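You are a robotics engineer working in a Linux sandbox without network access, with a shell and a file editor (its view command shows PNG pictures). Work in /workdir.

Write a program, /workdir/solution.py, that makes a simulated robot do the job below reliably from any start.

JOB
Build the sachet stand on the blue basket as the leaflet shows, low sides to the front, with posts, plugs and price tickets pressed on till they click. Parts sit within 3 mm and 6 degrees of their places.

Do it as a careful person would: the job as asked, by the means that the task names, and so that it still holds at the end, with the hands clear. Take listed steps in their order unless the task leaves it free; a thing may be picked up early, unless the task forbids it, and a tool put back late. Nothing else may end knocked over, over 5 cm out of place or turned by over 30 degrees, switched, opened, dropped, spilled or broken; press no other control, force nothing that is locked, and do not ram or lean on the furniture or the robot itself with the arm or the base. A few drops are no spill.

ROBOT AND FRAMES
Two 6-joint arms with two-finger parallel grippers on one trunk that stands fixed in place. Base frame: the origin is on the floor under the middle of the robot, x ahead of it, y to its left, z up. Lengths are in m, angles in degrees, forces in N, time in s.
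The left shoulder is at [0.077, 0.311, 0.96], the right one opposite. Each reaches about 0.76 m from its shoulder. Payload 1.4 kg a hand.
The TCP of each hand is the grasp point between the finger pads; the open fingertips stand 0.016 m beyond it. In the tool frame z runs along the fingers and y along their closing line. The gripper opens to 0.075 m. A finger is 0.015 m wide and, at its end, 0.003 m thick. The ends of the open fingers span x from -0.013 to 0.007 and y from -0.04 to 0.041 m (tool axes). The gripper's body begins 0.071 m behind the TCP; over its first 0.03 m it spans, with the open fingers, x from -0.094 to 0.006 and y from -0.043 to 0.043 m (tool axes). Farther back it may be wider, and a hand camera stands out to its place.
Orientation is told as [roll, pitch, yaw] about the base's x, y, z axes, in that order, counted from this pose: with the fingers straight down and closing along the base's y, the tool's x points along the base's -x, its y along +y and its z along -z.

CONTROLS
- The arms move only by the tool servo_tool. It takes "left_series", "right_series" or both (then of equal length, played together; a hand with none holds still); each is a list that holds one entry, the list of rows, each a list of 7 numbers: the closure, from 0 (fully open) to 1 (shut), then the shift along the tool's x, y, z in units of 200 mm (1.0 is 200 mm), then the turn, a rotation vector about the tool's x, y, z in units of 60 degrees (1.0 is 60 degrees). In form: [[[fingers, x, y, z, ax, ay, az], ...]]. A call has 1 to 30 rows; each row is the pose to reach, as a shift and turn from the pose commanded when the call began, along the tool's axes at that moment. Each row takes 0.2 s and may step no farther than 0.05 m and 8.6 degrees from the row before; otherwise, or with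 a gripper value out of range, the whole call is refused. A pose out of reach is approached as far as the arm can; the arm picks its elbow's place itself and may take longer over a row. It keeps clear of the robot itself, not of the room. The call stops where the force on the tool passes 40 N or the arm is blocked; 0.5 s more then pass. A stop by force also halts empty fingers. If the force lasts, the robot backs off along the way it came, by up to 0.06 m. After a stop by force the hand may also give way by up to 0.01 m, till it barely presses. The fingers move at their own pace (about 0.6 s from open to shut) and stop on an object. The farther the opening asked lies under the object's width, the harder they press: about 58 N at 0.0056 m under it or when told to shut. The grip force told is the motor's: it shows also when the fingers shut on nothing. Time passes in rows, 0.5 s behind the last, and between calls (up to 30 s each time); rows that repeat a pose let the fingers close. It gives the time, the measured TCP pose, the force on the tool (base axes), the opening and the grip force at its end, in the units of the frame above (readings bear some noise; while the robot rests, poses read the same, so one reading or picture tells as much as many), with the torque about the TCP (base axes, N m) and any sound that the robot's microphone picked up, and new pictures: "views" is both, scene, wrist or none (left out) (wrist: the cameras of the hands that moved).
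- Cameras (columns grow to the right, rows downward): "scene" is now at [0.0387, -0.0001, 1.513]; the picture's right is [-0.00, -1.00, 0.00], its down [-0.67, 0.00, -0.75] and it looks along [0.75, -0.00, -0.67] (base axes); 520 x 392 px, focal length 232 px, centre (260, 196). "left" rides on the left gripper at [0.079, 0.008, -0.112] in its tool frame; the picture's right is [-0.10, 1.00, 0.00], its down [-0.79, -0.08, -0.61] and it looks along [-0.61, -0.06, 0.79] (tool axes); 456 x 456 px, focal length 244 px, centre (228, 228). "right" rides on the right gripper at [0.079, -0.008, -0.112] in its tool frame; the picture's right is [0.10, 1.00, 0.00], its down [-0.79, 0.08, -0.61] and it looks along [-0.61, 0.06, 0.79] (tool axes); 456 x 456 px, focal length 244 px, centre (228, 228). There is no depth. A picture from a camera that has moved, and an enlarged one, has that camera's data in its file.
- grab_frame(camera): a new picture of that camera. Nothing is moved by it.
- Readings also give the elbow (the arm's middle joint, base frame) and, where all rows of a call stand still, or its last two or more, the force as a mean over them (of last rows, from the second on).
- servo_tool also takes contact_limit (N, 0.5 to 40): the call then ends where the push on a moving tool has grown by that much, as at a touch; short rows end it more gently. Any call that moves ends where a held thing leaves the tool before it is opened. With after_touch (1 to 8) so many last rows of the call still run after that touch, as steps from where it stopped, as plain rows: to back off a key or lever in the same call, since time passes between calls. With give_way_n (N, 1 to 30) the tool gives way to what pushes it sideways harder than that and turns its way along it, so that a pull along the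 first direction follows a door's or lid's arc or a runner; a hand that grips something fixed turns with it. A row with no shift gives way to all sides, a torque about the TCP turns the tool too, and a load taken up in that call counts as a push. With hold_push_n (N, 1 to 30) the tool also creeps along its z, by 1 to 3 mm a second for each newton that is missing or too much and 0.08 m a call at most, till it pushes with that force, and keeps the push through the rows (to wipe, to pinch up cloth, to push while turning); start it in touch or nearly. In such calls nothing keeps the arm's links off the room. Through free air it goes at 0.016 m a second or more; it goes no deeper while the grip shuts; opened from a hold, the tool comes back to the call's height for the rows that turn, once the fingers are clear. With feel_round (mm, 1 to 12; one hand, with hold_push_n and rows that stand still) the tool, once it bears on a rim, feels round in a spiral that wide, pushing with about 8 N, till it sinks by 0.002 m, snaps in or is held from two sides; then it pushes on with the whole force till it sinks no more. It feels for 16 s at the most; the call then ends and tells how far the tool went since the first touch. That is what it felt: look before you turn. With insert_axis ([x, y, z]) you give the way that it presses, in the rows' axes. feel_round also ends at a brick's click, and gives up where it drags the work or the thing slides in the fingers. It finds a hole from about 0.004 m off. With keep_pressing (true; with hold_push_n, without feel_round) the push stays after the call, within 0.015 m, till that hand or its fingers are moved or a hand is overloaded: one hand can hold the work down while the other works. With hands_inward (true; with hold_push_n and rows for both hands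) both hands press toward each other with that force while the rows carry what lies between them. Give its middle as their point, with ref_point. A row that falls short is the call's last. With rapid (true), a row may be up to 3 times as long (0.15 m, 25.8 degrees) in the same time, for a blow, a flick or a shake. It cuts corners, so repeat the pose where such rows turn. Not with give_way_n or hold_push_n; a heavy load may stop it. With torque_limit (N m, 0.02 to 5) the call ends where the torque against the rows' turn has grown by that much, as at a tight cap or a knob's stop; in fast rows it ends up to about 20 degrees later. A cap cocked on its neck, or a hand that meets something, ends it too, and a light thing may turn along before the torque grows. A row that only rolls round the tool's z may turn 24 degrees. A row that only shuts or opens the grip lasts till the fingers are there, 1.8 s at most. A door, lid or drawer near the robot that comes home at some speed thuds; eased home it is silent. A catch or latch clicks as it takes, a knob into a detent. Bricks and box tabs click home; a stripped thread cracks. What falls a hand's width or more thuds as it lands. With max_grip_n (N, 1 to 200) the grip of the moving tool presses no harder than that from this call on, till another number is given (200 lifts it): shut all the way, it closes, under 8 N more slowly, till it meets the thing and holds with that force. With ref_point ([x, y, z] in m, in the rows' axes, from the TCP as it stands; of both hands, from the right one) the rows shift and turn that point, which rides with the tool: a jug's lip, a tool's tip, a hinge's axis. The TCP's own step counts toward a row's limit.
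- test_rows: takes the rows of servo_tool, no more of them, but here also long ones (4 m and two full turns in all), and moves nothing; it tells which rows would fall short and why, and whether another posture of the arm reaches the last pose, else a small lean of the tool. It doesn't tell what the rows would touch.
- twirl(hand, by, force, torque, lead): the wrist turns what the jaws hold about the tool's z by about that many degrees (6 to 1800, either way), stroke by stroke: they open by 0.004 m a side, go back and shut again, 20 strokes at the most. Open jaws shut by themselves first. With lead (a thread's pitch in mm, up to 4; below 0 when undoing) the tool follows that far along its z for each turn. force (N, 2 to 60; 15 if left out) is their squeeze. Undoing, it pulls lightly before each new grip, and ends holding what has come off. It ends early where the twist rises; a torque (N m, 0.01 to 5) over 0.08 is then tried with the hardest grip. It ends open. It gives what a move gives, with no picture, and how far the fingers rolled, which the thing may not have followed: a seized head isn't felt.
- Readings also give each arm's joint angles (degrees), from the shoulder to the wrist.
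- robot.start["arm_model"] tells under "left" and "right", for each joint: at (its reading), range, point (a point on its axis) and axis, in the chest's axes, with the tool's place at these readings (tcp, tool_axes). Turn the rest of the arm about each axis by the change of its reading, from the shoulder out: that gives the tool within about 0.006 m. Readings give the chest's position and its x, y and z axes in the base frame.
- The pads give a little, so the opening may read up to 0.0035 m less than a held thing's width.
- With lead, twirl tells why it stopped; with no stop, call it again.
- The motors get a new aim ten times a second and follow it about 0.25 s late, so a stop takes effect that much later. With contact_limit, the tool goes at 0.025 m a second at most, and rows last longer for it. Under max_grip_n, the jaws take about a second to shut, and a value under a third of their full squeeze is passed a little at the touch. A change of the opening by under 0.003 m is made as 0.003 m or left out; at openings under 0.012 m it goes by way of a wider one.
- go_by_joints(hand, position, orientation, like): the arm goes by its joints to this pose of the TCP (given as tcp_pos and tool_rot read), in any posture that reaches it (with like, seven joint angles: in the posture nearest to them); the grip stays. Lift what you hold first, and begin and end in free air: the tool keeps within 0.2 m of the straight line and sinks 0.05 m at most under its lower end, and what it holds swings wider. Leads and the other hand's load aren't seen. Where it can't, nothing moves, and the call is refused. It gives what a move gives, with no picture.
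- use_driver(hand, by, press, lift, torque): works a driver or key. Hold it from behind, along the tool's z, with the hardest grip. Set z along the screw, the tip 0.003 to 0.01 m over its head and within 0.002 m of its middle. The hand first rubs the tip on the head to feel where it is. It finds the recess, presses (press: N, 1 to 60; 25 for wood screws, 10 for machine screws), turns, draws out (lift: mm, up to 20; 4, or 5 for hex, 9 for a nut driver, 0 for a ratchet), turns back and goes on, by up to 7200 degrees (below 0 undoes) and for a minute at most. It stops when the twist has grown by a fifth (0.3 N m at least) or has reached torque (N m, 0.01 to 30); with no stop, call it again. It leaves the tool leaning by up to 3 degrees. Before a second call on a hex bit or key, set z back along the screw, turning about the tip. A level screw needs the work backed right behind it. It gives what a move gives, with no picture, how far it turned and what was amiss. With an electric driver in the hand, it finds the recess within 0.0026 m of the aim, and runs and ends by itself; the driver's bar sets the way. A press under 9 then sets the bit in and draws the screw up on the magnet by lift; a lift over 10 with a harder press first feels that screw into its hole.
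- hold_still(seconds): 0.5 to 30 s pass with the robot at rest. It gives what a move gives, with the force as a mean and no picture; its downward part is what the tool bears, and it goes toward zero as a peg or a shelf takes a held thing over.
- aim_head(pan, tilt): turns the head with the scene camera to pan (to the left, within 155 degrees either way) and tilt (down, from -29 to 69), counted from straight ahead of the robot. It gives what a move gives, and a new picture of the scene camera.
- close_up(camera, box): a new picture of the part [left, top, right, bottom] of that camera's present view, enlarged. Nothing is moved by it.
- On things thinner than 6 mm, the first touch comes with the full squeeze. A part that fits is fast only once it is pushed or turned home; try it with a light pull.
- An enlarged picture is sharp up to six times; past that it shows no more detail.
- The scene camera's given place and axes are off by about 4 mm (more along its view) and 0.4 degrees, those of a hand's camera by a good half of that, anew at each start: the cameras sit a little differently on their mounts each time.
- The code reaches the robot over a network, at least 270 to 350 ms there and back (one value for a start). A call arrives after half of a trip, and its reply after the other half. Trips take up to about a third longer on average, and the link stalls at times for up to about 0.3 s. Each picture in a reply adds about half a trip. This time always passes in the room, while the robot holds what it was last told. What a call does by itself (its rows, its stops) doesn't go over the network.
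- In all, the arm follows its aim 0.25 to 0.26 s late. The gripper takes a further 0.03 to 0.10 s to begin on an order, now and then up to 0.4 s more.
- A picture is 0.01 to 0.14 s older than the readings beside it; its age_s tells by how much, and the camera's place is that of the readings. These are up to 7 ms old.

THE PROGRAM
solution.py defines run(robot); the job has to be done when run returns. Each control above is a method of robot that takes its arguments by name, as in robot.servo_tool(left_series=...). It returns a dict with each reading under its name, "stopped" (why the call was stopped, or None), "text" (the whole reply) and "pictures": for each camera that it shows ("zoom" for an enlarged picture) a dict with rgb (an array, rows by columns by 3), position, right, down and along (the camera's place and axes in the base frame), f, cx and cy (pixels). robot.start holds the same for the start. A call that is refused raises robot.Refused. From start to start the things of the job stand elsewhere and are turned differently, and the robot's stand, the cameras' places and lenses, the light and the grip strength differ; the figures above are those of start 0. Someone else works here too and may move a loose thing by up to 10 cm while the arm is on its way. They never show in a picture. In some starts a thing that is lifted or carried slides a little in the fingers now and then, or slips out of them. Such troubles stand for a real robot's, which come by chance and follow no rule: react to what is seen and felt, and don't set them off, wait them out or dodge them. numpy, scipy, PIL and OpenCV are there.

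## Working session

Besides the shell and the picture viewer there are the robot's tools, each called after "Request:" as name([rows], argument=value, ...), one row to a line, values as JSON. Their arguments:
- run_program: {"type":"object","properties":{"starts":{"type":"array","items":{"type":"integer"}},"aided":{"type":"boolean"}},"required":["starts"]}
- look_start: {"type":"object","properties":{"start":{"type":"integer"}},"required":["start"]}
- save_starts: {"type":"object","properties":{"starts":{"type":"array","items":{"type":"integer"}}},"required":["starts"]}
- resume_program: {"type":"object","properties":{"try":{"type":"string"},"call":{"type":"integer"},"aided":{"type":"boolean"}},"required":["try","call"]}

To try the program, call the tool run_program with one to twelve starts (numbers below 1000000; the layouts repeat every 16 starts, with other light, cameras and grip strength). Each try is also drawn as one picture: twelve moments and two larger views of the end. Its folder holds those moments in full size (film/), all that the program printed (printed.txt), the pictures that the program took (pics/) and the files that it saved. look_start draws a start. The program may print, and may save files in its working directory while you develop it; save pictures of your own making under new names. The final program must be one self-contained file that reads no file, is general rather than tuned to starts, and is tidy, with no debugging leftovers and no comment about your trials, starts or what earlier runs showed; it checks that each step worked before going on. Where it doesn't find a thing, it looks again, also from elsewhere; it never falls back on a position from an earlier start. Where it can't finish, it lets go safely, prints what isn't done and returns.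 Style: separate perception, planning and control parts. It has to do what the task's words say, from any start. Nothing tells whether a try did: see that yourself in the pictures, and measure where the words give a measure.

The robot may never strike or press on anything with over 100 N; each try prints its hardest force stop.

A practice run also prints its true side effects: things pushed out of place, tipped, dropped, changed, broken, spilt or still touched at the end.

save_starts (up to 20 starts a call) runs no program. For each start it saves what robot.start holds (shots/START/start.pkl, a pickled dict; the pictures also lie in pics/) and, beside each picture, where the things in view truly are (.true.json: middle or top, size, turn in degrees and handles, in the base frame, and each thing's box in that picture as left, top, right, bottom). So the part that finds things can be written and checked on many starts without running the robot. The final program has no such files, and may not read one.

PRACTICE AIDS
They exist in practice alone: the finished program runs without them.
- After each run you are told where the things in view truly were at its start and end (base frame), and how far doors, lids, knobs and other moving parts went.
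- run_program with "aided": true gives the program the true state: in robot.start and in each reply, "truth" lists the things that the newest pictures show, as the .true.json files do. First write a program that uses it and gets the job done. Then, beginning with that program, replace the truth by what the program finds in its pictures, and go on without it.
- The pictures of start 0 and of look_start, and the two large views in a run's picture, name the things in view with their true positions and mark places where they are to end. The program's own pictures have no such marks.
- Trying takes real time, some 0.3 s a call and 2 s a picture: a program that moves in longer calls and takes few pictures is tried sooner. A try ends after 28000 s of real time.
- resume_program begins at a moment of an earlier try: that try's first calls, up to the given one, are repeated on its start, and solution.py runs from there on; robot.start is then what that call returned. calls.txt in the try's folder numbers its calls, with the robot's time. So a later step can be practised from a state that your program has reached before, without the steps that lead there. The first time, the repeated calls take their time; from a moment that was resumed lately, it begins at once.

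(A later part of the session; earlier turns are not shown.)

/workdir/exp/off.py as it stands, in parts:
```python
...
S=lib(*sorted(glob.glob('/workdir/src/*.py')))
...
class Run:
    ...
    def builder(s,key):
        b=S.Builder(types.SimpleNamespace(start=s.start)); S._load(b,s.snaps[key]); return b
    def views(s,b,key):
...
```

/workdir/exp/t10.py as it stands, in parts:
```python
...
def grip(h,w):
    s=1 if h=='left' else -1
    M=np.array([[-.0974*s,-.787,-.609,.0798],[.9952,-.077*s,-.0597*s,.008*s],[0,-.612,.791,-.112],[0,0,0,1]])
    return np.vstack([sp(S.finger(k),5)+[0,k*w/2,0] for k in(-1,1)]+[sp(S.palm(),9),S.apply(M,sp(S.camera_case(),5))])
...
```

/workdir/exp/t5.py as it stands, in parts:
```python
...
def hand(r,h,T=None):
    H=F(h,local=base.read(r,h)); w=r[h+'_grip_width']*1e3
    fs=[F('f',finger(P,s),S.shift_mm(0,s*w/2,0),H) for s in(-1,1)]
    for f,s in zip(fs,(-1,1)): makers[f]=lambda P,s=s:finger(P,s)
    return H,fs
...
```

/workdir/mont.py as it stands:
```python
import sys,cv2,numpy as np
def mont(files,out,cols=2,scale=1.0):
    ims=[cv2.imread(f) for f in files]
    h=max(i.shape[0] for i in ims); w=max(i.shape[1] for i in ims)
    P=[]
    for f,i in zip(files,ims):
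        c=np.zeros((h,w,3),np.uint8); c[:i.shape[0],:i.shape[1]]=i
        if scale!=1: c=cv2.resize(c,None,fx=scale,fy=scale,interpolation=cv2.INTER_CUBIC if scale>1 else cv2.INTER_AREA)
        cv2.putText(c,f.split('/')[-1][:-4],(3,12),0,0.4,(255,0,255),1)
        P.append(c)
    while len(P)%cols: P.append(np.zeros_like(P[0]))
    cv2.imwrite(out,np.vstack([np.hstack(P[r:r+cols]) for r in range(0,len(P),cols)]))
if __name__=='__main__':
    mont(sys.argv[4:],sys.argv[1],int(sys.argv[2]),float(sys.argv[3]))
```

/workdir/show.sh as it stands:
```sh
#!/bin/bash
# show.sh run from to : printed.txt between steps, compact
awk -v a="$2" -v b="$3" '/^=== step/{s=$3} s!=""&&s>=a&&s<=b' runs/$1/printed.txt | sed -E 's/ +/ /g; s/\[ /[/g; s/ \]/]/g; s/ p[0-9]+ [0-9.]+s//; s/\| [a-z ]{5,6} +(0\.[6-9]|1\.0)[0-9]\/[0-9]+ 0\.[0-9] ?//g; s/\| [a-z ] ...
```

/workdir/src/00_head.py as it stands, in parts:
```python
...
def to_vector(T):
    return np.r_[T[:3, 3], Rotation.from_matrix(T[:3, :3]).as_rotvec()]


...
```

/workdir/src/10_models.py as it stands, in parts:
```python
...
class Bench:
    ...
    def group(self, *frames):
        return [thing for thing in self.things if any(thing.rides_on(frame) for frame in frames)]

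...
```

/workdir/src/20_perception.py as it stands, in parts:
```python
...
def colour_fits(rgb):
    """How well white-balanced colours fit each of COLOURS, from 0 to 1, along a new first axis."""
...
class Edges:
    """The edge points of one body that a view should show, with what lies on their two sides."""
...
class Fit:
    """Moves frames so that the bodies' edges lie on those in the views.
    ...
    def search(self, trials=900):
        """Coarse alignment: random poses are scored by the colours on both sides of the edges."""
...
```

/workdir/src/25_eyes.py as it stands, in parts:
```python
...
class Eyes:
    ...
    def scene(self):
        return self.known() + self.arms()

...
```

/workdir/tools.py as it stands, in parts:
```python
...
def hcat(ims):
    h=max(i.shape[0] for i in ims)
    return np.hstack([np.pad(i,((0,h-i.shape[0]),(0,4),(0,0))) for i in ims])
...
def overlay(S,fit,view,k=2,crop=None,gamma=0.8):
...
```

```bash
cd /workdir && cat exp/ins.py; ./py exp/ins.py ticket runs/014_*
```

```text
import sys,re
# summary of insertions: ins.py kind runs...
kind=sys.argv[1]
for run in sys.argv[2:]:
    run=run.replace('runs/','')
    txt=open(f'/workdir/runs/{run}/printed.txt').read()
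    for blk in txt.split('=== step')[1:]:
        head=blk.split('\n')[0].split()
        if head[2]!=kind: continue
        m=re.search(r'hold (\w)\w+ .*tilt (\d+)',blk); o=[]
        for l in blk.split('\n'):
            k=re.match(r'     (\w+)( \d+)? c(\d+) \[(.*?)\]',l)
            if k and k[1]!='bear' and k[1]!='fingers' and any(map(float,k[4].split())): o.append(k[1][:3]+'('+','.join('%.1f'%float(v) for v in k[4].split())+')')
            if k and k[1]=='bear' and snap: o.append('SNAP'+k[2])
            snap='heard: snap' in l
            if 'again' in l: o.append('!'+l[:40])
        print(run[9:],head[0],m[1]+m[2] if m else '-',' '.join(o).replace('-0.0','0').replace('.0','')[:330])
0 0 l36 see(-2,-4.6,43.4) see(1.1,0.9,26.7) set(-0.7,0.3,18) shi(-1.8,-0.5,10.1) shi(-2.6,1.3,4.4) shi(-2.3,1.3,1.4) see(-0.5,2.9,1.4) SNAP 10 see(-0.3,0.1,0.1) shi(-0.3,0.1,0.1)
0 7 l40 see(-1.1,-0.2,18.5) set(0.1,-0.3,17) shi(0.9,-0.6,12.2) shi(0.5,-0.5,8.2) shi(0.7,-0.4,1.3) see(-0.1,-0.3,1.3) SNAP 10 see(-0.1,0,0.1) shi(-0.1,0,0.1)
0 14 l52 see(-0.1,0.9,19.8) set(0,-0.2,18.1) shi(1.4,-0.5,15.6) shi(2.9,-0.7,15.6) shi(3.4,-1.1,14.5) see(-1.5,1.3,21.4) set(-0.9,-0.5,17.6) shi(0.2,-0.8,13.9) shi(0.4,-0.4,11.1) shi(1.2,-1.2,8.1) shi(1.7,-0.9,1) see(1.4,-0.8,-0.4) see(0.5,-1.1,7.4) set(0.5,-1.1,7.4) shi(0.5,-1.1,7.4) shi(0.5,-1.1,7.4) !the green ticket did not click; lo
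0 14 l56 !the green ticket is not where it was; lo
0 14 l56 !the green ticket is not where it was; lo
0 14 l56 !the green ticket is not where it was; lo
0 14 l56 !the green ticket is not where it was; lo
0 14 l56 
1 0 r24 see(-0.1,0.2,25.3) set(0.3,0.5,17.2) shi(-0.8,0.6,9) shi(-0.9,0.2,1) see(0.2,-0.1,1.2) SNAP 4
1 7 r32 see(2.1,-0.5,23.5) set(0.5,0.4,18.2) shi(0.4,0.2,11.5) shi(0,-0.2,7.3) shi(-0.1,0.5,0.1) see(0.5,-0.2,1) SNAP 4
1 14 r40 see(0.4,-0.4,23.5) set(0.4,-0.4,16.6) shi(-0.9,-0.3,11.3) shi(-1,0,10.2) shi(-1,-0.2,7.6) shi(-0.6,0.1,2.8) see(-0.7,-0.4,2.7) SNAP 15 see(0,-0.1,0.7) shi(0,-0.1,0.7)
10 0 r28 see(-3.2,-0.9,18.9) set(-0.3,-0.2,17.8) shi(0.1,0.2,12.7) shi(-0.5,0,8.8) shi(0.1,0.4,1.6) see(-0.2,0.5,1.6) SNAP 13 see(-0.3,0,0.2) shi(-0.3,0,0.2)
10 7 r32 see(1.2,-0.4,27.8) set(-0.3,0.7,16.7) shi(-0.9,0.2,11.2) shi(-1.8,0.2,4.5) shi(-0.9,0.2,1.8) see(-0.3,-0.4,1.5) SNAP 13 see(-0.3,0,0.1) shi(-0.3,0,0.1)
10 14 r44 see(3.2,-2.7,24.6) set(-0.4,-0.4,18.3) shi(-0.1,0.5,13.7) shi(1.4,1.2,13.4) shi(2,1.6,13) see(-0.1,0.7,19.8) set(-0.7,0.3,18.9) shi(-0.6,0.8,14.5) shi(-0.2,0.8,14.2) shi(0.1,0.7,14.2) see(4.4,0.6,21.1) set(1.2,0.6,18.4) shi(1.4,1.6,12.9) shi(2.4,2.6,11.2) shi(2.6,2.8,10.8) see(0.9,-0.1,19.3) set(-0.4,1.9,19) shi(-1.3,1.3,13.3) s
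10 14 - see(-5.5,-3.2,43.1) see(-0.1,1.7,25.4) set(-0.3,-0.6,16.4) shi(-0.4,-0.3,13.7) shi(0.2,-0.2,13.4) shi(1.2,0.6,13.3) see(-1.9,1.7,18.9) set(-1.5,0.5,16.8) shi(-0.9,0.3,14.4) shi(-0.8,0.4,14.1) shi(-0.2,0.9,14) see(-0.9,1.5,20) set(0.9,-0.2,19.4) shi(2.2,0.9,13.5) shi(2.4,1,11.8) shi(2.8,1.6,7.5) shi(3.8,2.3,1.3) see(4,1.8,1.3) !t
10 14 - see(0.4,-1.8,40.7) see(0.9,-0.9,22.5) set(-0.4,-0.4,18.1) shi(1.3,0.6,15.1) shi(1.3,0.6,14.8) shi(1.6,0.8,13.2) see(0.2,-0.5,16.1) set(-0.3,0.6,19) shi(0.7,1.1,13.6) shi(1.7,1.7,10.9) shi(2,2.2,10.2) see(1.8,-0.1,19.7) set(1.3,0.4,19.2) shi(2.1,1.1,14.4) shi(3.6,1.8,14.4) shi(4.3,2.2,14.3) see(3.8,-0.3,19.5) set(-0.2,1,18.8) shi
12 0 l32 see(1.7,-0.9,21.1) set(0.1,0.8,18.4) shi(-0.7,0.5,12.4) shi(-1.9,2,4.2) shi(-2.9,2.3,0.1) see(-0.9,4.2,0.2) !the blue ticket went down beside its pla
12 0 - see(-0.4,2.5,43.4) see(0.9,-1.2,23.8) set(-0.4,-0.2,17.2) shi(-0.5,-0.4,11) shi(-1.4,0.3,4.1) shi(-1.4,0.7,1.6) see(-0.6,0.6,1.4) SNAP 7 see(-0.3,0.3,0.1) shi(-0.3,0.3,0.1)
12 7 l36 see(-0.7,-1,21.7) set(0.4,0.6,17.6) shi(-1.7,0.7,5.6) shi(-1.2,0.4,1.1) see(-0.4,-0.2,1.5) SNAP 13 see(-0.2,0,0.1) shi(-0.2,0,0.1)
12 14 l48 see(1.2,0.6,22) set(-0.3,0.4,16.2) shi(-0.5,0.2,10) shi(-0.5,0.4,5.2) shi(-0.4,0.1,1.7) see(0,0.3,1.9) SNAP 13 see(-0.1,0.3,0) shi(-0.1,0.3,0)
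14 0 r28 see(5.5,-1.3,42.9) see(-0.6,-2.1,25) set(0.2,0.9,17.6) shi(-0.1,0.4,11.3) shi(-0.8,-0.5,6.4) shi(-0.9,-0.4,0.6) see(-0.3,0,1.5) SNAP 10 see(-0.3,0,0.2) shi(-0.3,0,0.2)
2 0 r36 see(1.8,-1.8,43.6) see(-2.3,-1.3,21.7) set(0,-0.3,17.2) shi(-0.9,-0.5,9.8) shi(-1.7,-0.6,7.1) shi(-1.6,-0.4,1.1) see(-0.6,-0.1,1.2) SNAP 7 see(-0.5,0,0.2) shi(-0.5,0,0.2)
4 0 r24 see(-1.5,-0.8,44) see(-1.8,-0.4,22.5) set(0.6,0.4,18.6) shi(-0.5,-0.4,12.3) shi(0.4,0.3,9.9) shi(0.4,0.3,6.7) shi(0.6,0.1,1.2) see(-0.2,0.1,1.3) SNAP 7 see(-0.1,0,0.1) shi(-0.1,0,0.1)
4 7 r48 see(1.1,-1,24.1) set(0.1,0.2,17.4) shi(-0.2,-0.4,12) shi(0,-0.5,11.7) shi(-0.9,-0.9,4.3) shi(-0.6,-1.2,0.1) see(-0.2,-3,0.1) see(0.3,-2.9,-0.4) set(0.3,-2.9,-0.4) shi(0.3,-2.9,-0.4) shi(0.3,-2.9,-0.4) !the red ticket did not click; looking ag
4 7 r32 see(0.3,-2.9,-0.4) set(0.3,-2.9,-0.4) see(0.3,-2.9,-0.4) set(0.3,-2.9,-0.4) see(-0.8,-1.3,0.7) see(-1,-0.3,44.2) see(1.8,-2.1,21.9) set(-0.3,0.4,16.8) shi(-0.5,0.5,11) shi(-0.7,0.3,3.7) shi(-1,0.6,-0.2) see(-0.1,-0.2,1.3) SNAP 4 see(-0.3,-0.2,0.3) shi(-0.3,-0.2,0.3)
4 14 r44 see(2.2,-0.6,22.8) set(-0.2,0.2,17.8) shi(-0.3,-0.6,9) shi(0.2,0.1,4.8) shi(0.4,0,4.6) see(-0.1,1,5.3) see(-0.1,-0.1,1.5) set(-0.1,-0.1,1.5) SNAP 7 shi(-0.1,-0.1,1.5) shi(-0.1,-0.1,1.5)
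5 0 r24 see(-0.9,-0.8,24.4) set(0.9,0.1,19) shi(-0.2,-0.1,12.8) shi(-0.3,0.1,8.3) shi(0.2,-0.1,2.1) see(-1.2,0.1,2.2) SNAP 10 see(-0.4,0,0.4) shi(-0.4,0,0.4)
5 7 r32 see(-1.5,-1.7,15.1) set(0.9,-0.1,17.2) shi(2,0.8,14.6) shi(2.7,1,14.2) shi(2.9,1,14.2) see(1.9,-1.8,20.3) set(-1.8,-0.3,15.5) shi(-1.4,-0.2,6.5) shi(-0.8,0.3,1.3) see(-1.2,0,1.9) SNAP 4 see(-0.5,0.1,0.5) shi(-0.5,0.1,0.5)
5 14 r44 see(-2.5,2.9,44.3) see(0.2,1.3,15.5) set(-1.6,-0.4,13.5) shi(-0.3,-0.7,8.4) shi(0,-0.7,5.8) shi(0.8,0.4,3.4) see(0.2,0,2.5) SNAP 15 see(-0.7,-0.2,0.5) shi(-0.7,-0.2,0.5)
```

```bash
cd /workdir && ./show.sh 014_start10 14 14 | head -80
```

```text
=== step 14 green ticket call 625 time 1401.5 cpu 169
 hold right green ticket tilt 44 hd 0 [-6 0 34] q [42 38 109 -3 27 38]
 fit127 c629 0.91/557 | right [2.8 -0.8 3.2][0.2 0.2 -0.3] | blue b 0.90/227 1.1 | ticket 0.91/262 1.2
 settle 1 [0.2 0.5 0.4] [0.3 -0.1 0.1]
 fit128 c632 0.81/478 | right [0.1 0.3 -0.2][0 0.1 -0.1] 
 settle 1 [-1 0.1 -0.3] [-0.2 0.3 0]
 width 0.0369
 fit129 c635 0.85/436 | right [0 0 0][0 0 0] | grip [0 0.1 -0.1][-0.1 -0.3 0] 0.71/58
 fit130 c641 0.85/1201 | right [1.1 -0.4 0.9][-0.1 0 -0.2] | header 0.76/97 1.5 | grip [-0.3 0.1 0.2][0.1 1 0] 0.68/234
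 fit131 c644 0.88/315 | right [-0.6 2.3 -3.4][-0.2 -0.2 0.1] | blue b 0.87/268 1.5 | grip [-1.1 0 0.2][0 8 -0.1] 0.96/47
 fit132 c649 0.79/943 | right [0.7 -1.5 1.3][0.3 0.2 0] | blue b 0.76/817 1.3 | grip [-0.6 0 0.7][0 0.8 0.2] 0.95/126
 seen c649 [3.2 -2.7 24.6] [1 0.2 -0.3] F 
 settle 1 [-0.4 -0.4 0.8] [0 0 -0.1]
 settle c650 [-0.4 -0.4 18.3] [0 0.1 0.1] F [5.0 3.2 1.9]
 shift c651 [-0.1 0.5 13.7] [-0.2 0 0] F [4.3 3.8 3.2]
 shift c652 [1.4 1.2 13.4] [-0.9 -0.2 -0.2] F [6.5 4.7 3.0]
 shift c653 [2 1.6 13] [-1.1 -0.4 -0.1] F [5.8 3.9 3.0]
 fit133 c658 0.76/964 | right [-0.8 1.6 -1.4][-0.2 -0.1 -0.1] | grip [-0.2 0 0.3][-0.1 -0.3 0] 0.88/165
 seen c658 [-0.1 0.7 19.8] [-0.5 -0.1 0.3] F 
 settle 3 [0.4 0.4 1.4] [0.2 0.1 0]
 settle c661 [-0.7 0.3 18.9] [0.1 0.2 -0.2] F [-4.8 -2.9 -2.0]
 shift c662 [-0.6 0.8 14.5] [0.1 -0.1 -0.2] F [4.2 2.9 0.5]
 shift c663 [-0.2 0.8 14.2] [-0.1 -0.2 -0.2] F [4.0 3.8 2.8]
 shift c664 [0.1 0.7 14.2] [-0.2 -0.3 -0.3] F [3.7 4.0 3.9]
 fit134 c669 0.72/984 | right [0 0.7 -0.5][0 0 0] | grip [-1.7 -0.3 2.8][0 -3.7 0.1] 0.71/189
 seen c669 [4.4 0.6 21.1] [-3.5 -0.1 0] F 
 settle 1 [-0.1 0.4 0.8] [-0.3 -0.5 0.1]
 settle c670 [1.2 0.6 18.4] [-0.5 -0.2 0.2] F [-6.1 -4.1 -2.4]
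 shift c671 [1.4 1.6 12.9] [-0.5 -0.7 0] F [4.8 3.4 3.1]
 shift c672 [2.4 2.6 11.2] [-1 -1 0] F [4.9 4.2 1.9]
 shift c673 [2.6 2.8 10.8] [-1.1 -1.2 0.1] F [3.7 4.5 2.8]
 fit135 c678 0.73/1067 | right [0 -0.1 0.4][0 0 0] | grip [0 0 0.1][-0.1 -0.3 0] 0.70/214
 seen c678 [0.9 -0.1 19.3] [-0.3 0 0] F 
 settle 1 [0 0.7 1.5] [-0.2 -0.2 -0.1]
 settle c679 [-0.4 1.9 19] [-0.2 0 0.2] F [-0.7 0.2 0.8]
 shift c680 [-1.3 1.3 13.3] [-0.2 -0.1 0] F [6.8 3.8 3.0]
 shift c681 [-0.9 1.3 13] [-0.4 -0.2 0] F [6.1 4.4 3.2]
 shift c682 [-0.7 1.3 13] [-0.8 -0.5 -0.1] F [4.7 3.6 3.4]
 fit136 c687 0.74/1072 | right [-0.2 0.1 -0.4][0 0 0] | grip [0 0 0][-0.1 0 0] 0.72/215
 seen c687 [-0.3 -0.2 21.2] [0 -0.1 0] F 
 settle 4 [-0.5 -0.5 -1.2] [-0.1 0.1 -0.1]
 settle c691 [-0.1 -1.7 16.2] [0.1 0 0.2] F [-5.3 -2.8 -1.6]
 shift c692 [0.2 -2 13.4] [-0.3 -0.1 0] F [6.3 4.1 3.1]
 shift c693 [-0.3 -2.1 13.4] [-0.6 -0.3 0] F [5.3 3.7 3.4]
 shift c694 [0.3 -1.8 13.4] [-0.9 -0.6 0] F [4.9 3.5 2.2]
 fit137 c699 0.74/1065 | right [-0.7 -2.3 1.2][0.3 0 0.1] | grip [0 0 0][0 -0.1 0] 0.71/213
 seen c699 [0.7 -2.1 19.9] [-0.4 -0.2 -0.3] F 
 settle 4 [-0.6 0 0.1] [0.2 0.3 -0.1]
 settle c703 [-2.8 -0.2 17.5] [0.3 0.2 -0.1] F [-4.9 -3.9 -1.8]
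 shift c704 [-3.4 -0.6 10.5] [0.4 0.1 0.1] F [3.7 2.5 1.3]
 shift c705 [-4.3 -0.9 7.7] [0.3 0.1 0.1] F [5.2 4.4 2.4]
 shift c706 [-4.2 -1.1 1.7] [0.2 0 0.1] F [4.6 3.1 2.5]
 fit138 c707 0.74/413 | right [0.9 0.3 0.2][-0.1 0.1 0] | grip [-0.1 0 -0.2][0 0.1 0] 0.68/25
 seen c707 [-5.2 -0.7 1.1] [0.5 0 0.4] F 
the green ticket went down beside its place; looking again
 fit139 c713 0.83/527 | blue b 0.83/527 1.0
 fit140 c713 0.00/0 
 fit141 c714 1.00/133 | post r 1.00/133 1.1
 fit142 c714 0.96/169 
 fit143 c715 0.96/333 | divide 0.96/333 1.1
 fit144 c715 0.90/105 
 fit145 c715 0.14/259 | header 0.14/259 8.3
 fit146 c715 0.06/243 | header 0.06/243 5.9
 fit147 c715 0.14/259 | header 0.14/259 8.3
 fit148 c715 0.10/254 | header 0.10/254 3.0
 fit149 c715 0.00/0 
 fit150 c715 0.91/2126 | scene camera [0 0.4 0.6][0 0 0] 
 fit151 c718 0.00/0 
 fit152 c719 0.10/249 | header 0.10/249 6.2
 fit153 c719 0.10/249 | header 0.10/249 6.2
 fit154 c719 0.15/259 | header 0.15/259 9.4
 fit155 c719 0.15/259 | header 0.15/259 8.7
 fit156 c719 0.00/0 
 fit157 c719 0.91/1447 | scene camera [0 0.6 0.9][0 0 0] | blue b 0.86/847 3.2 | post r 1.00/77 2.9 | ticket 0.97/169 3.1 | divide 0.96/354 3.3 
 fit158 c722 0.00/0 
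 fit159 c723 0.12/254 | header 0.12/254 6.8
 fit160 c723 0.07/246 | header 0.07/246 5.9
 fit161 c723 0.12/259 | header 0.12/259 8.3
 fit162 c723 0.12/252 | header 0.12/252 6.8
 fit163 c723 0.00/0 
```

```bash
cd /workdir && ./py mont.py /tmp/m.png 1 0.95 runs/014_start10/fit132.jpg runs/014_start10/fit136.jpg
```

```text
(no output)
```

View /tmp/m.png

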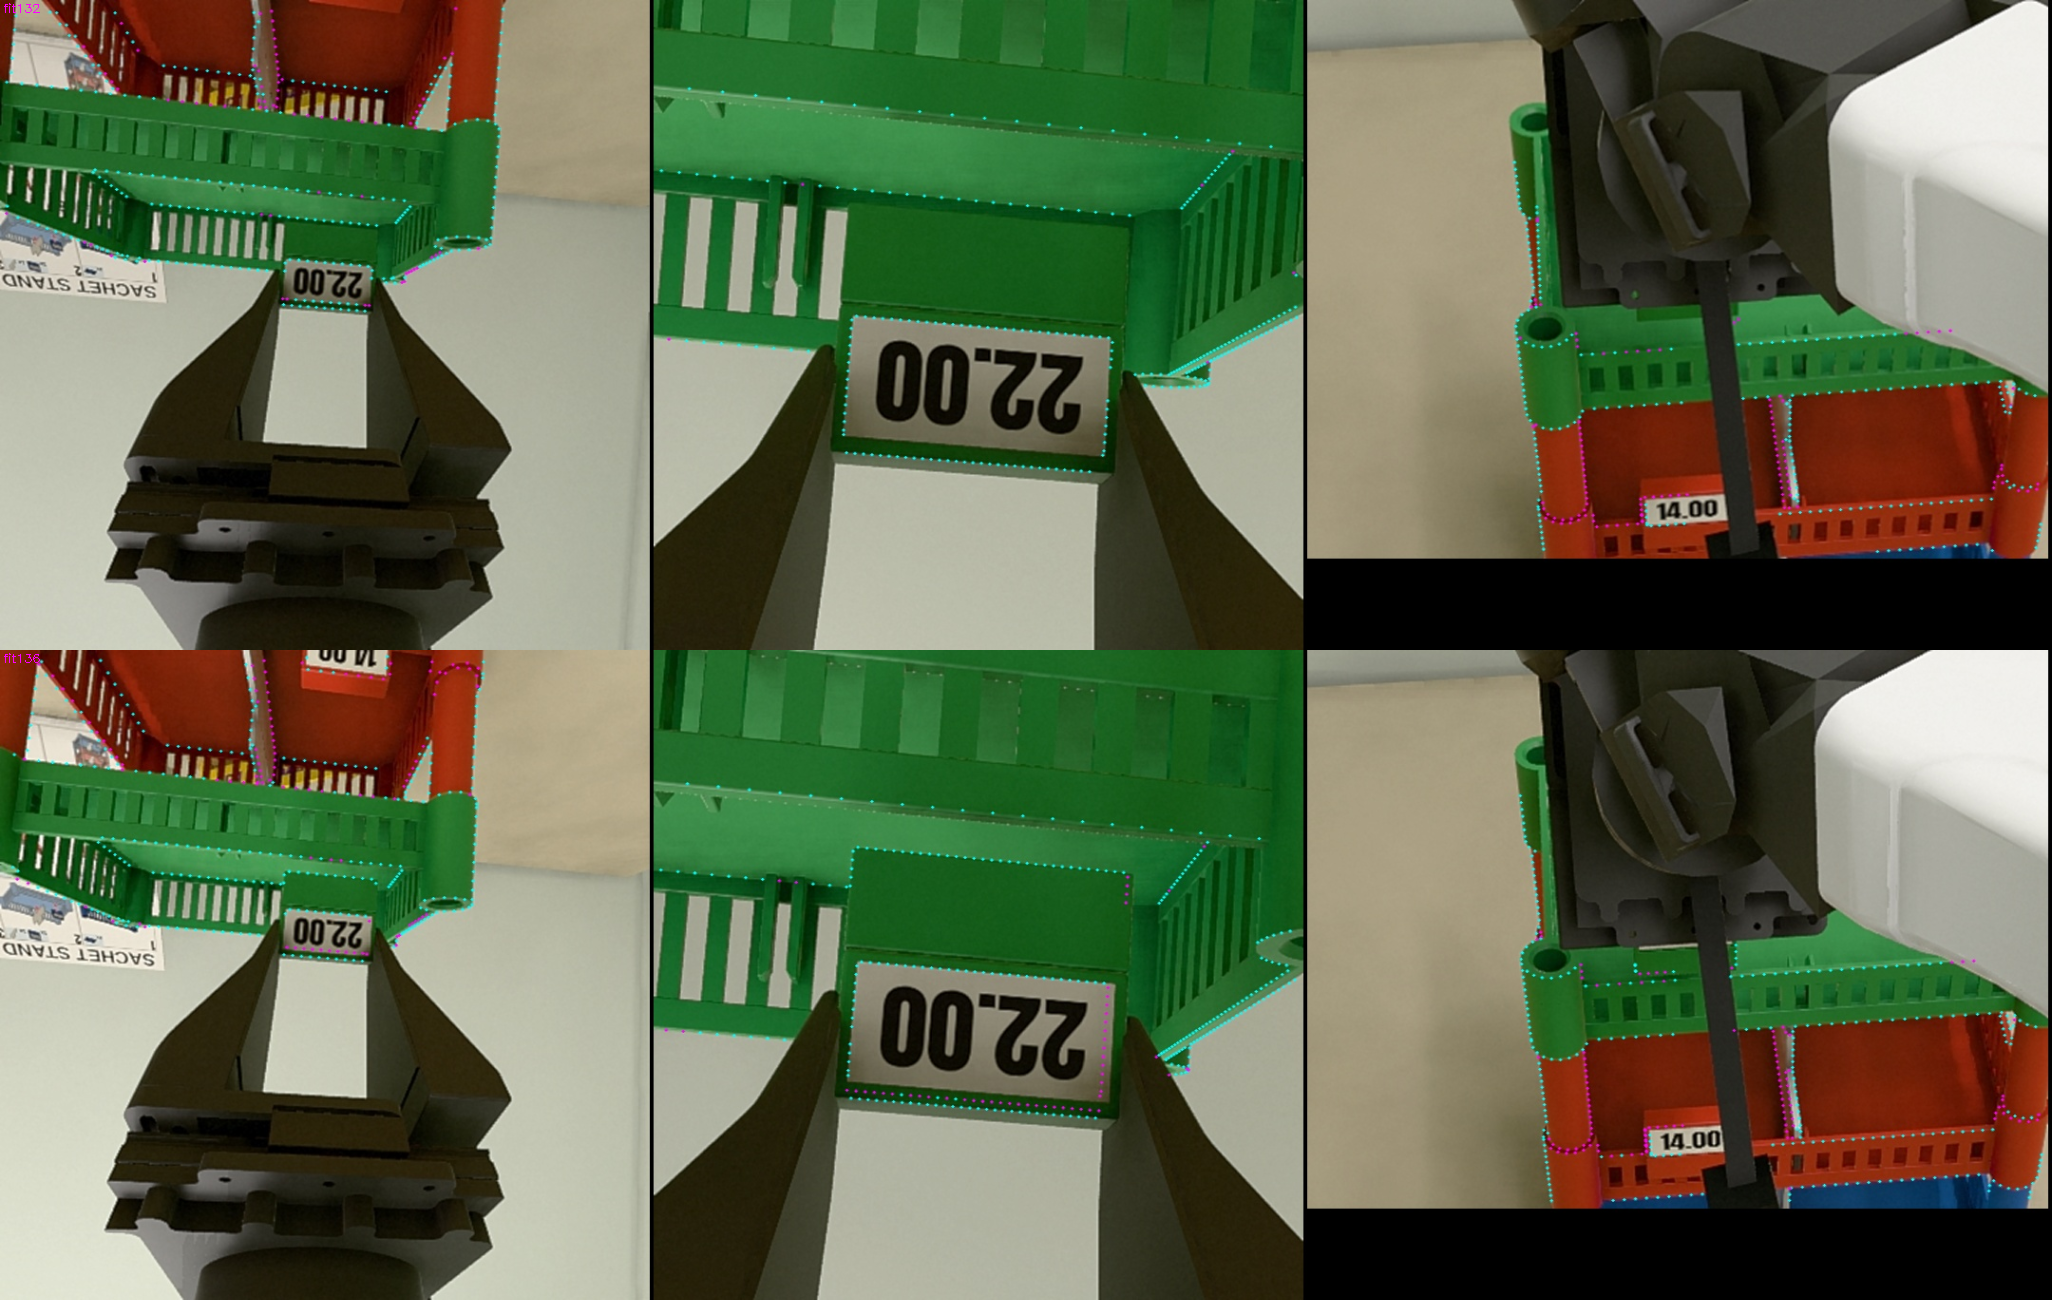

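```bash
cd /workdir && cat > /tmp/a.py <<'E'
import cv2,numpy as np
r='runs/014_start0/'
def crop(n,k): 
    im=cv2.imread(r+'fit%03d.jpg'%n); return im[:684,k*688:k*688+684]
a=np.hstack([crop(133,1),crop(135,1),crop(136,1)])
z=crop(137,0)[130:400,200:470]; z=cv2.resize(z,(684,684),interpolation=cv2.INTER_CUBIC)
s=cv2.imread(r+'fit138.jpg')[:684,1376:1376+684]
b=np.hstack([z,crop(138,1),s])
cv2.imwrite('/tmp/m.png',np.vstack([a,b]))
E
./py /tmp/a.py
```

```text
(no output)
```

View /tmp/m.png

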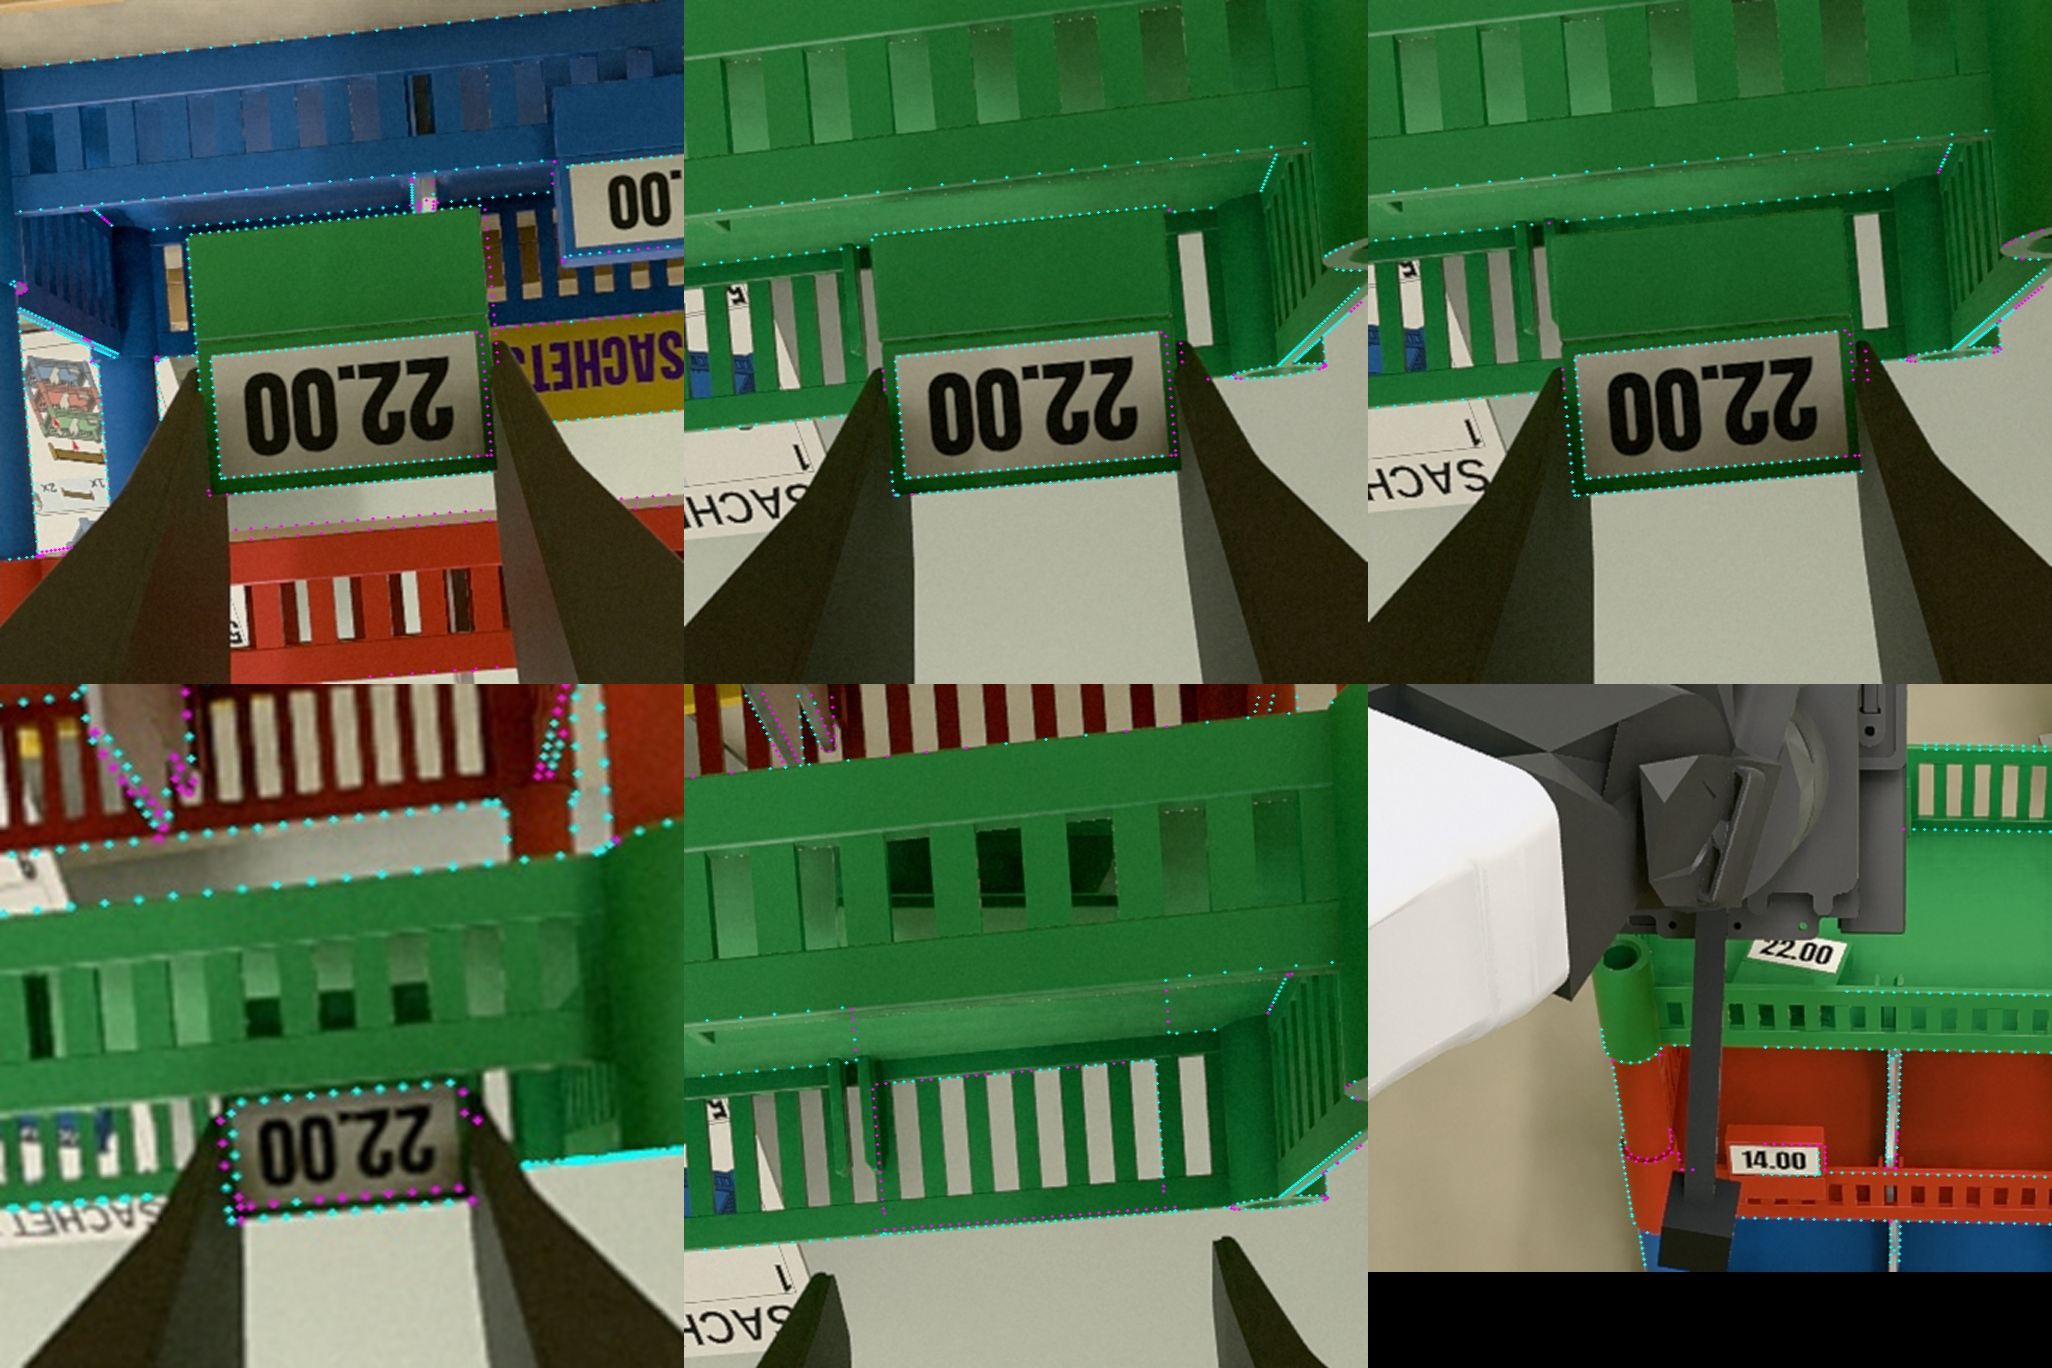

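```bash
cd /workdir && cat exp/off.py; cat tools.py | head -40; cat exp/ed.py; ls runs/014_start0/pics | head -8; ls runs/014_start0/pics | wc -l
```

```text
"""offline replay helpers"""
from tools import *
import sys,os
np.set_printoptions(suppress=True,precision=2,linewidth=200)
S=lib(*sorted(glob.glob('/workdir/src/*.py')))
_dev=open('/workdir/dev.py').read()
import textwrap
exec(textwrap.dedent(_dev[_dev.index('    def _dump(b)'):_dev.index('    _init0 =')]),S.__dict__)
def snaps(run):
    out={}
    with open(f'/workdir/runs/{run}/snaps.pkl','rb') as f:
        while 1:
            try: k,d=pickle.load(f); out.setdefault(k,d)
            except EOFError: return out
class Run:
    def __init__(s,run):
        s.run=run; s.start,s.log=pickle.load(open(f'/workdir/runs/{run}/log.pkl','rb')); s.snaps=snaps(run)
        files=[f for f in sorted(glob.glob(f'/workdir/runs/{run}/pics/*.png'),key=lambda f:int(os.path.basename(f).split('_')[0])) if '/000_' not in f]
        calls=[n for n,(a,kw,r) in enumerate(s.log) if r['pictures']]
        s.files=dict(zip(calls,files)); s.ok=len(files)==len(calls)
    def pic(s,n):
        p=dict(list(s.log[n][2]['pictures'].values())[0]); p['rgb']=cv2.imread(s.files[n])[:,:,::-1].copy(); return p
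    def builder(s,key):
        b=S.Builder(types.SimpleNamespace(start=s.start)); S._load(b,s.snaps[key]); return b
    def views(s,b,key):
        n=s.snaps[key]['call']-1; out=[]; hand=None
        while n in s.files:
            cam=s.log[n][1].get('camera','scene'); p=s.pic(n)
            if cam=='scene': out.insert(0,S.View(p,b.eyes.camera,b.eyes.gain))
            else: hand=b.hands[S.HANDS.index(cam)]; out.insert(0,S.View(p,hand.camera,hand.gain))
            n-=1
        return hand,out
import numpy as np, cv2, json
def loadpic(f):
    p={k:(np.array(v) if isinstance(v,list) else v) for k,v in json.load(open(f[:-4]+'.json')).items()}
    p['rgb']=cv2.imread(f)[:,:,::-1].copy(); return p
def proj(p,X):
    d=np.asarray(X)-p['position']; z=d@p['along']
    return np.stack([p['cx']+p['f']*(d@p['right'])/z,p['cy']+p['f']*(d@p['down'])/z],-1)
def ortho(p,o,ex,ey,xr,yr,s=6,grid=10,gamma=1.0):
    xs=np.arange(xr[0],xr[1],1/s); ys=np.arange(yr[1],yr[0],-1/s)
    X=np.array(o)+xs[None,:,None]*1e-3*np.array(ex)+ys[:,None,None]*1e-3*np.array(ey)
    uv=(proj(p,X)-0.5).astype(np.float32)
    im=cv2.remap(p['rgb'][:,:,::-1].copy(),uv[...,0],uv[...,1],cv2.INTER_CUBIC)
    im=(255*(im/255.)**gamma).astype(np.uint8)
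    return gridon(im,xr,yr,s,grid)
def gridon(im,xr,yr,s,grid):
    g=im.copy()
    for x in np.arange(np.ceil(xr[0]/grid)*grid,xr[1],grid):
        u=int(round((x-xr[0])*s)); cv2.line(g,(u,0),(u,im.shape[0]),(255,0,255),1)
    for y in np.arange(np.ceil(yr[0]/grid)*grid,yr[1],grid):
        v=int(round((yr[1]-y)*s)); cv2.line(g,(0,v),(im.shape[1],v),(255,0,255),1)
    im=cv2.addWeighted(im,0.7,g,0.3,0)
    for x in np.arange(np.ceil(xr[0]/grid)*grid,xr[1],grid): cv2.putText(im,'%g'%x,(int((x-xr[0])*s)+1,10),0,0.33,(255,255,255),1)
    for y in np.arange(np.ceil(yr[0]/grid)*grid,yr[1],grid): cv2.putText(im,'%g'%y,(0,int((yr[1]-y)*s)-1),0,0.33,(255,255,255),1)
    return im
def hcat(ims):
    h=max(i.shape[0] for i in ims)
    return np.hstack([np.pad(i,((0,h-i.shape[0]),(0,4),(0,0))) for i in ims])
def vcat(ims):
    w=max(i.shape[1] for i in ims)
    return np.vstack([np.pad(i,((0,4),(0,w-i.shape[1]),(0,0))) for i in ims])
import glob,types,pickle,time
def lib(*files):
    m=types.ModuleType('sol'); import sys; sys.modules['sol']=m
    for f in files or sorted(glob.glob('/workdir/src/*.py')): exec(compile(open(f).read(),f,'exec'),m.__dict__)
    return m
def overlay(S,fit,view,k=2,crop=None,gamma=0.8):
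    im=(255*(np.clip(view.rgb,0,255)[:,:,::-1]/255)**gamma).astype(np.uint8)
    im=cv2.resize(im,None,fx=k,fy=k,interpolation=cv2.INTER_CUBIC)
    for e,h in fit.matches:
        if e.view is view:
def sub(f,a,b,n=1):
    f='/workdir/'+f
    s=open(f).read(); assert s.count(a)>=1,(f,a); assert n==0 or s.count(a)==1,('many',f,a); open(f,'w').write(s.replace(a,b))
def cut(f,a,z,b):
    """replace from marker a up to (not including) marker z (None = end)"""
    f='/workdir/'+f
    s=open(f).read(); assert s.count(a)==1,(f,a,s.count(a)); i=s.index(a); j=len(s) if z is None else s.index(z,i+1); open(f,'w').write(s[:i]+b+s[j:])
000_left.json
000_left.png
000_right.json
000_right.png
000_scene.json
000_scene.png
007_scene.json
007_scene.png
594
```

```bash
cd /workdir && cat > exp/t30.py <<'E'
from off import *
R=Run('014_start0'); key='fit133'
b=R.builder(key); hand,views=R.views(b,key); part=b.bench.group(hand)[0]
v=views[1]
e=S.Edges(v,part,b.eyes.scene())
fit=S.Fit([v],[part],b.eyes.scene(),{hand.grip:b.CARRIED_GRIP}); fit.matches=[(e,np.ones(len(e),bool))]
ims=[overlay(S,fit,v,2)[220:720,200:720]]
m=S.colour_fits(cv2.GaussianBlur(v.rgb,(0,0),0.6))
for k in (S.GREEN,S.WHITE,S.DARK): ims.append(cv2.cvtColor(cv2.resize((m[k]*255).astype(np.uint8),None,fx=2,fy=2),cv2.COLOR_GRAY2BGR)[220:720,200:720])
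cv2.imwrite('/tmp/m.png',hcat(ims))
print(hand.gain, v.rgb[265,300:335:2].round())
fit.search(); print(S.to_vector(hand.grip.local)*1e3)
E
./py exp/t30.py
```

```text
[0.94 0.94 0.91] [[90. 85. 63.]
 [91. 86. 62.]
 [90. 86. 61.]
 [91. 87. 64.]
 [90. 84. 62.]
 [88. 82. 60.]
 [86. 81. 56.]
 [85. 82. 57.]
 [87. 80. 57.]
 [86. 80. 56.]
 [34. 43. 17.]
 [ 8. 31.  2.]
 [ 4. 28.  1.]
 [ 3. 23.  0.]
 [37. 43. 18.]
 [32. 29.  7.]
 [30. 25.  5.]
 [30. 26.  6.]]
[-0.68 -0.   -2.35 -2.75 57.53  6.08]
```

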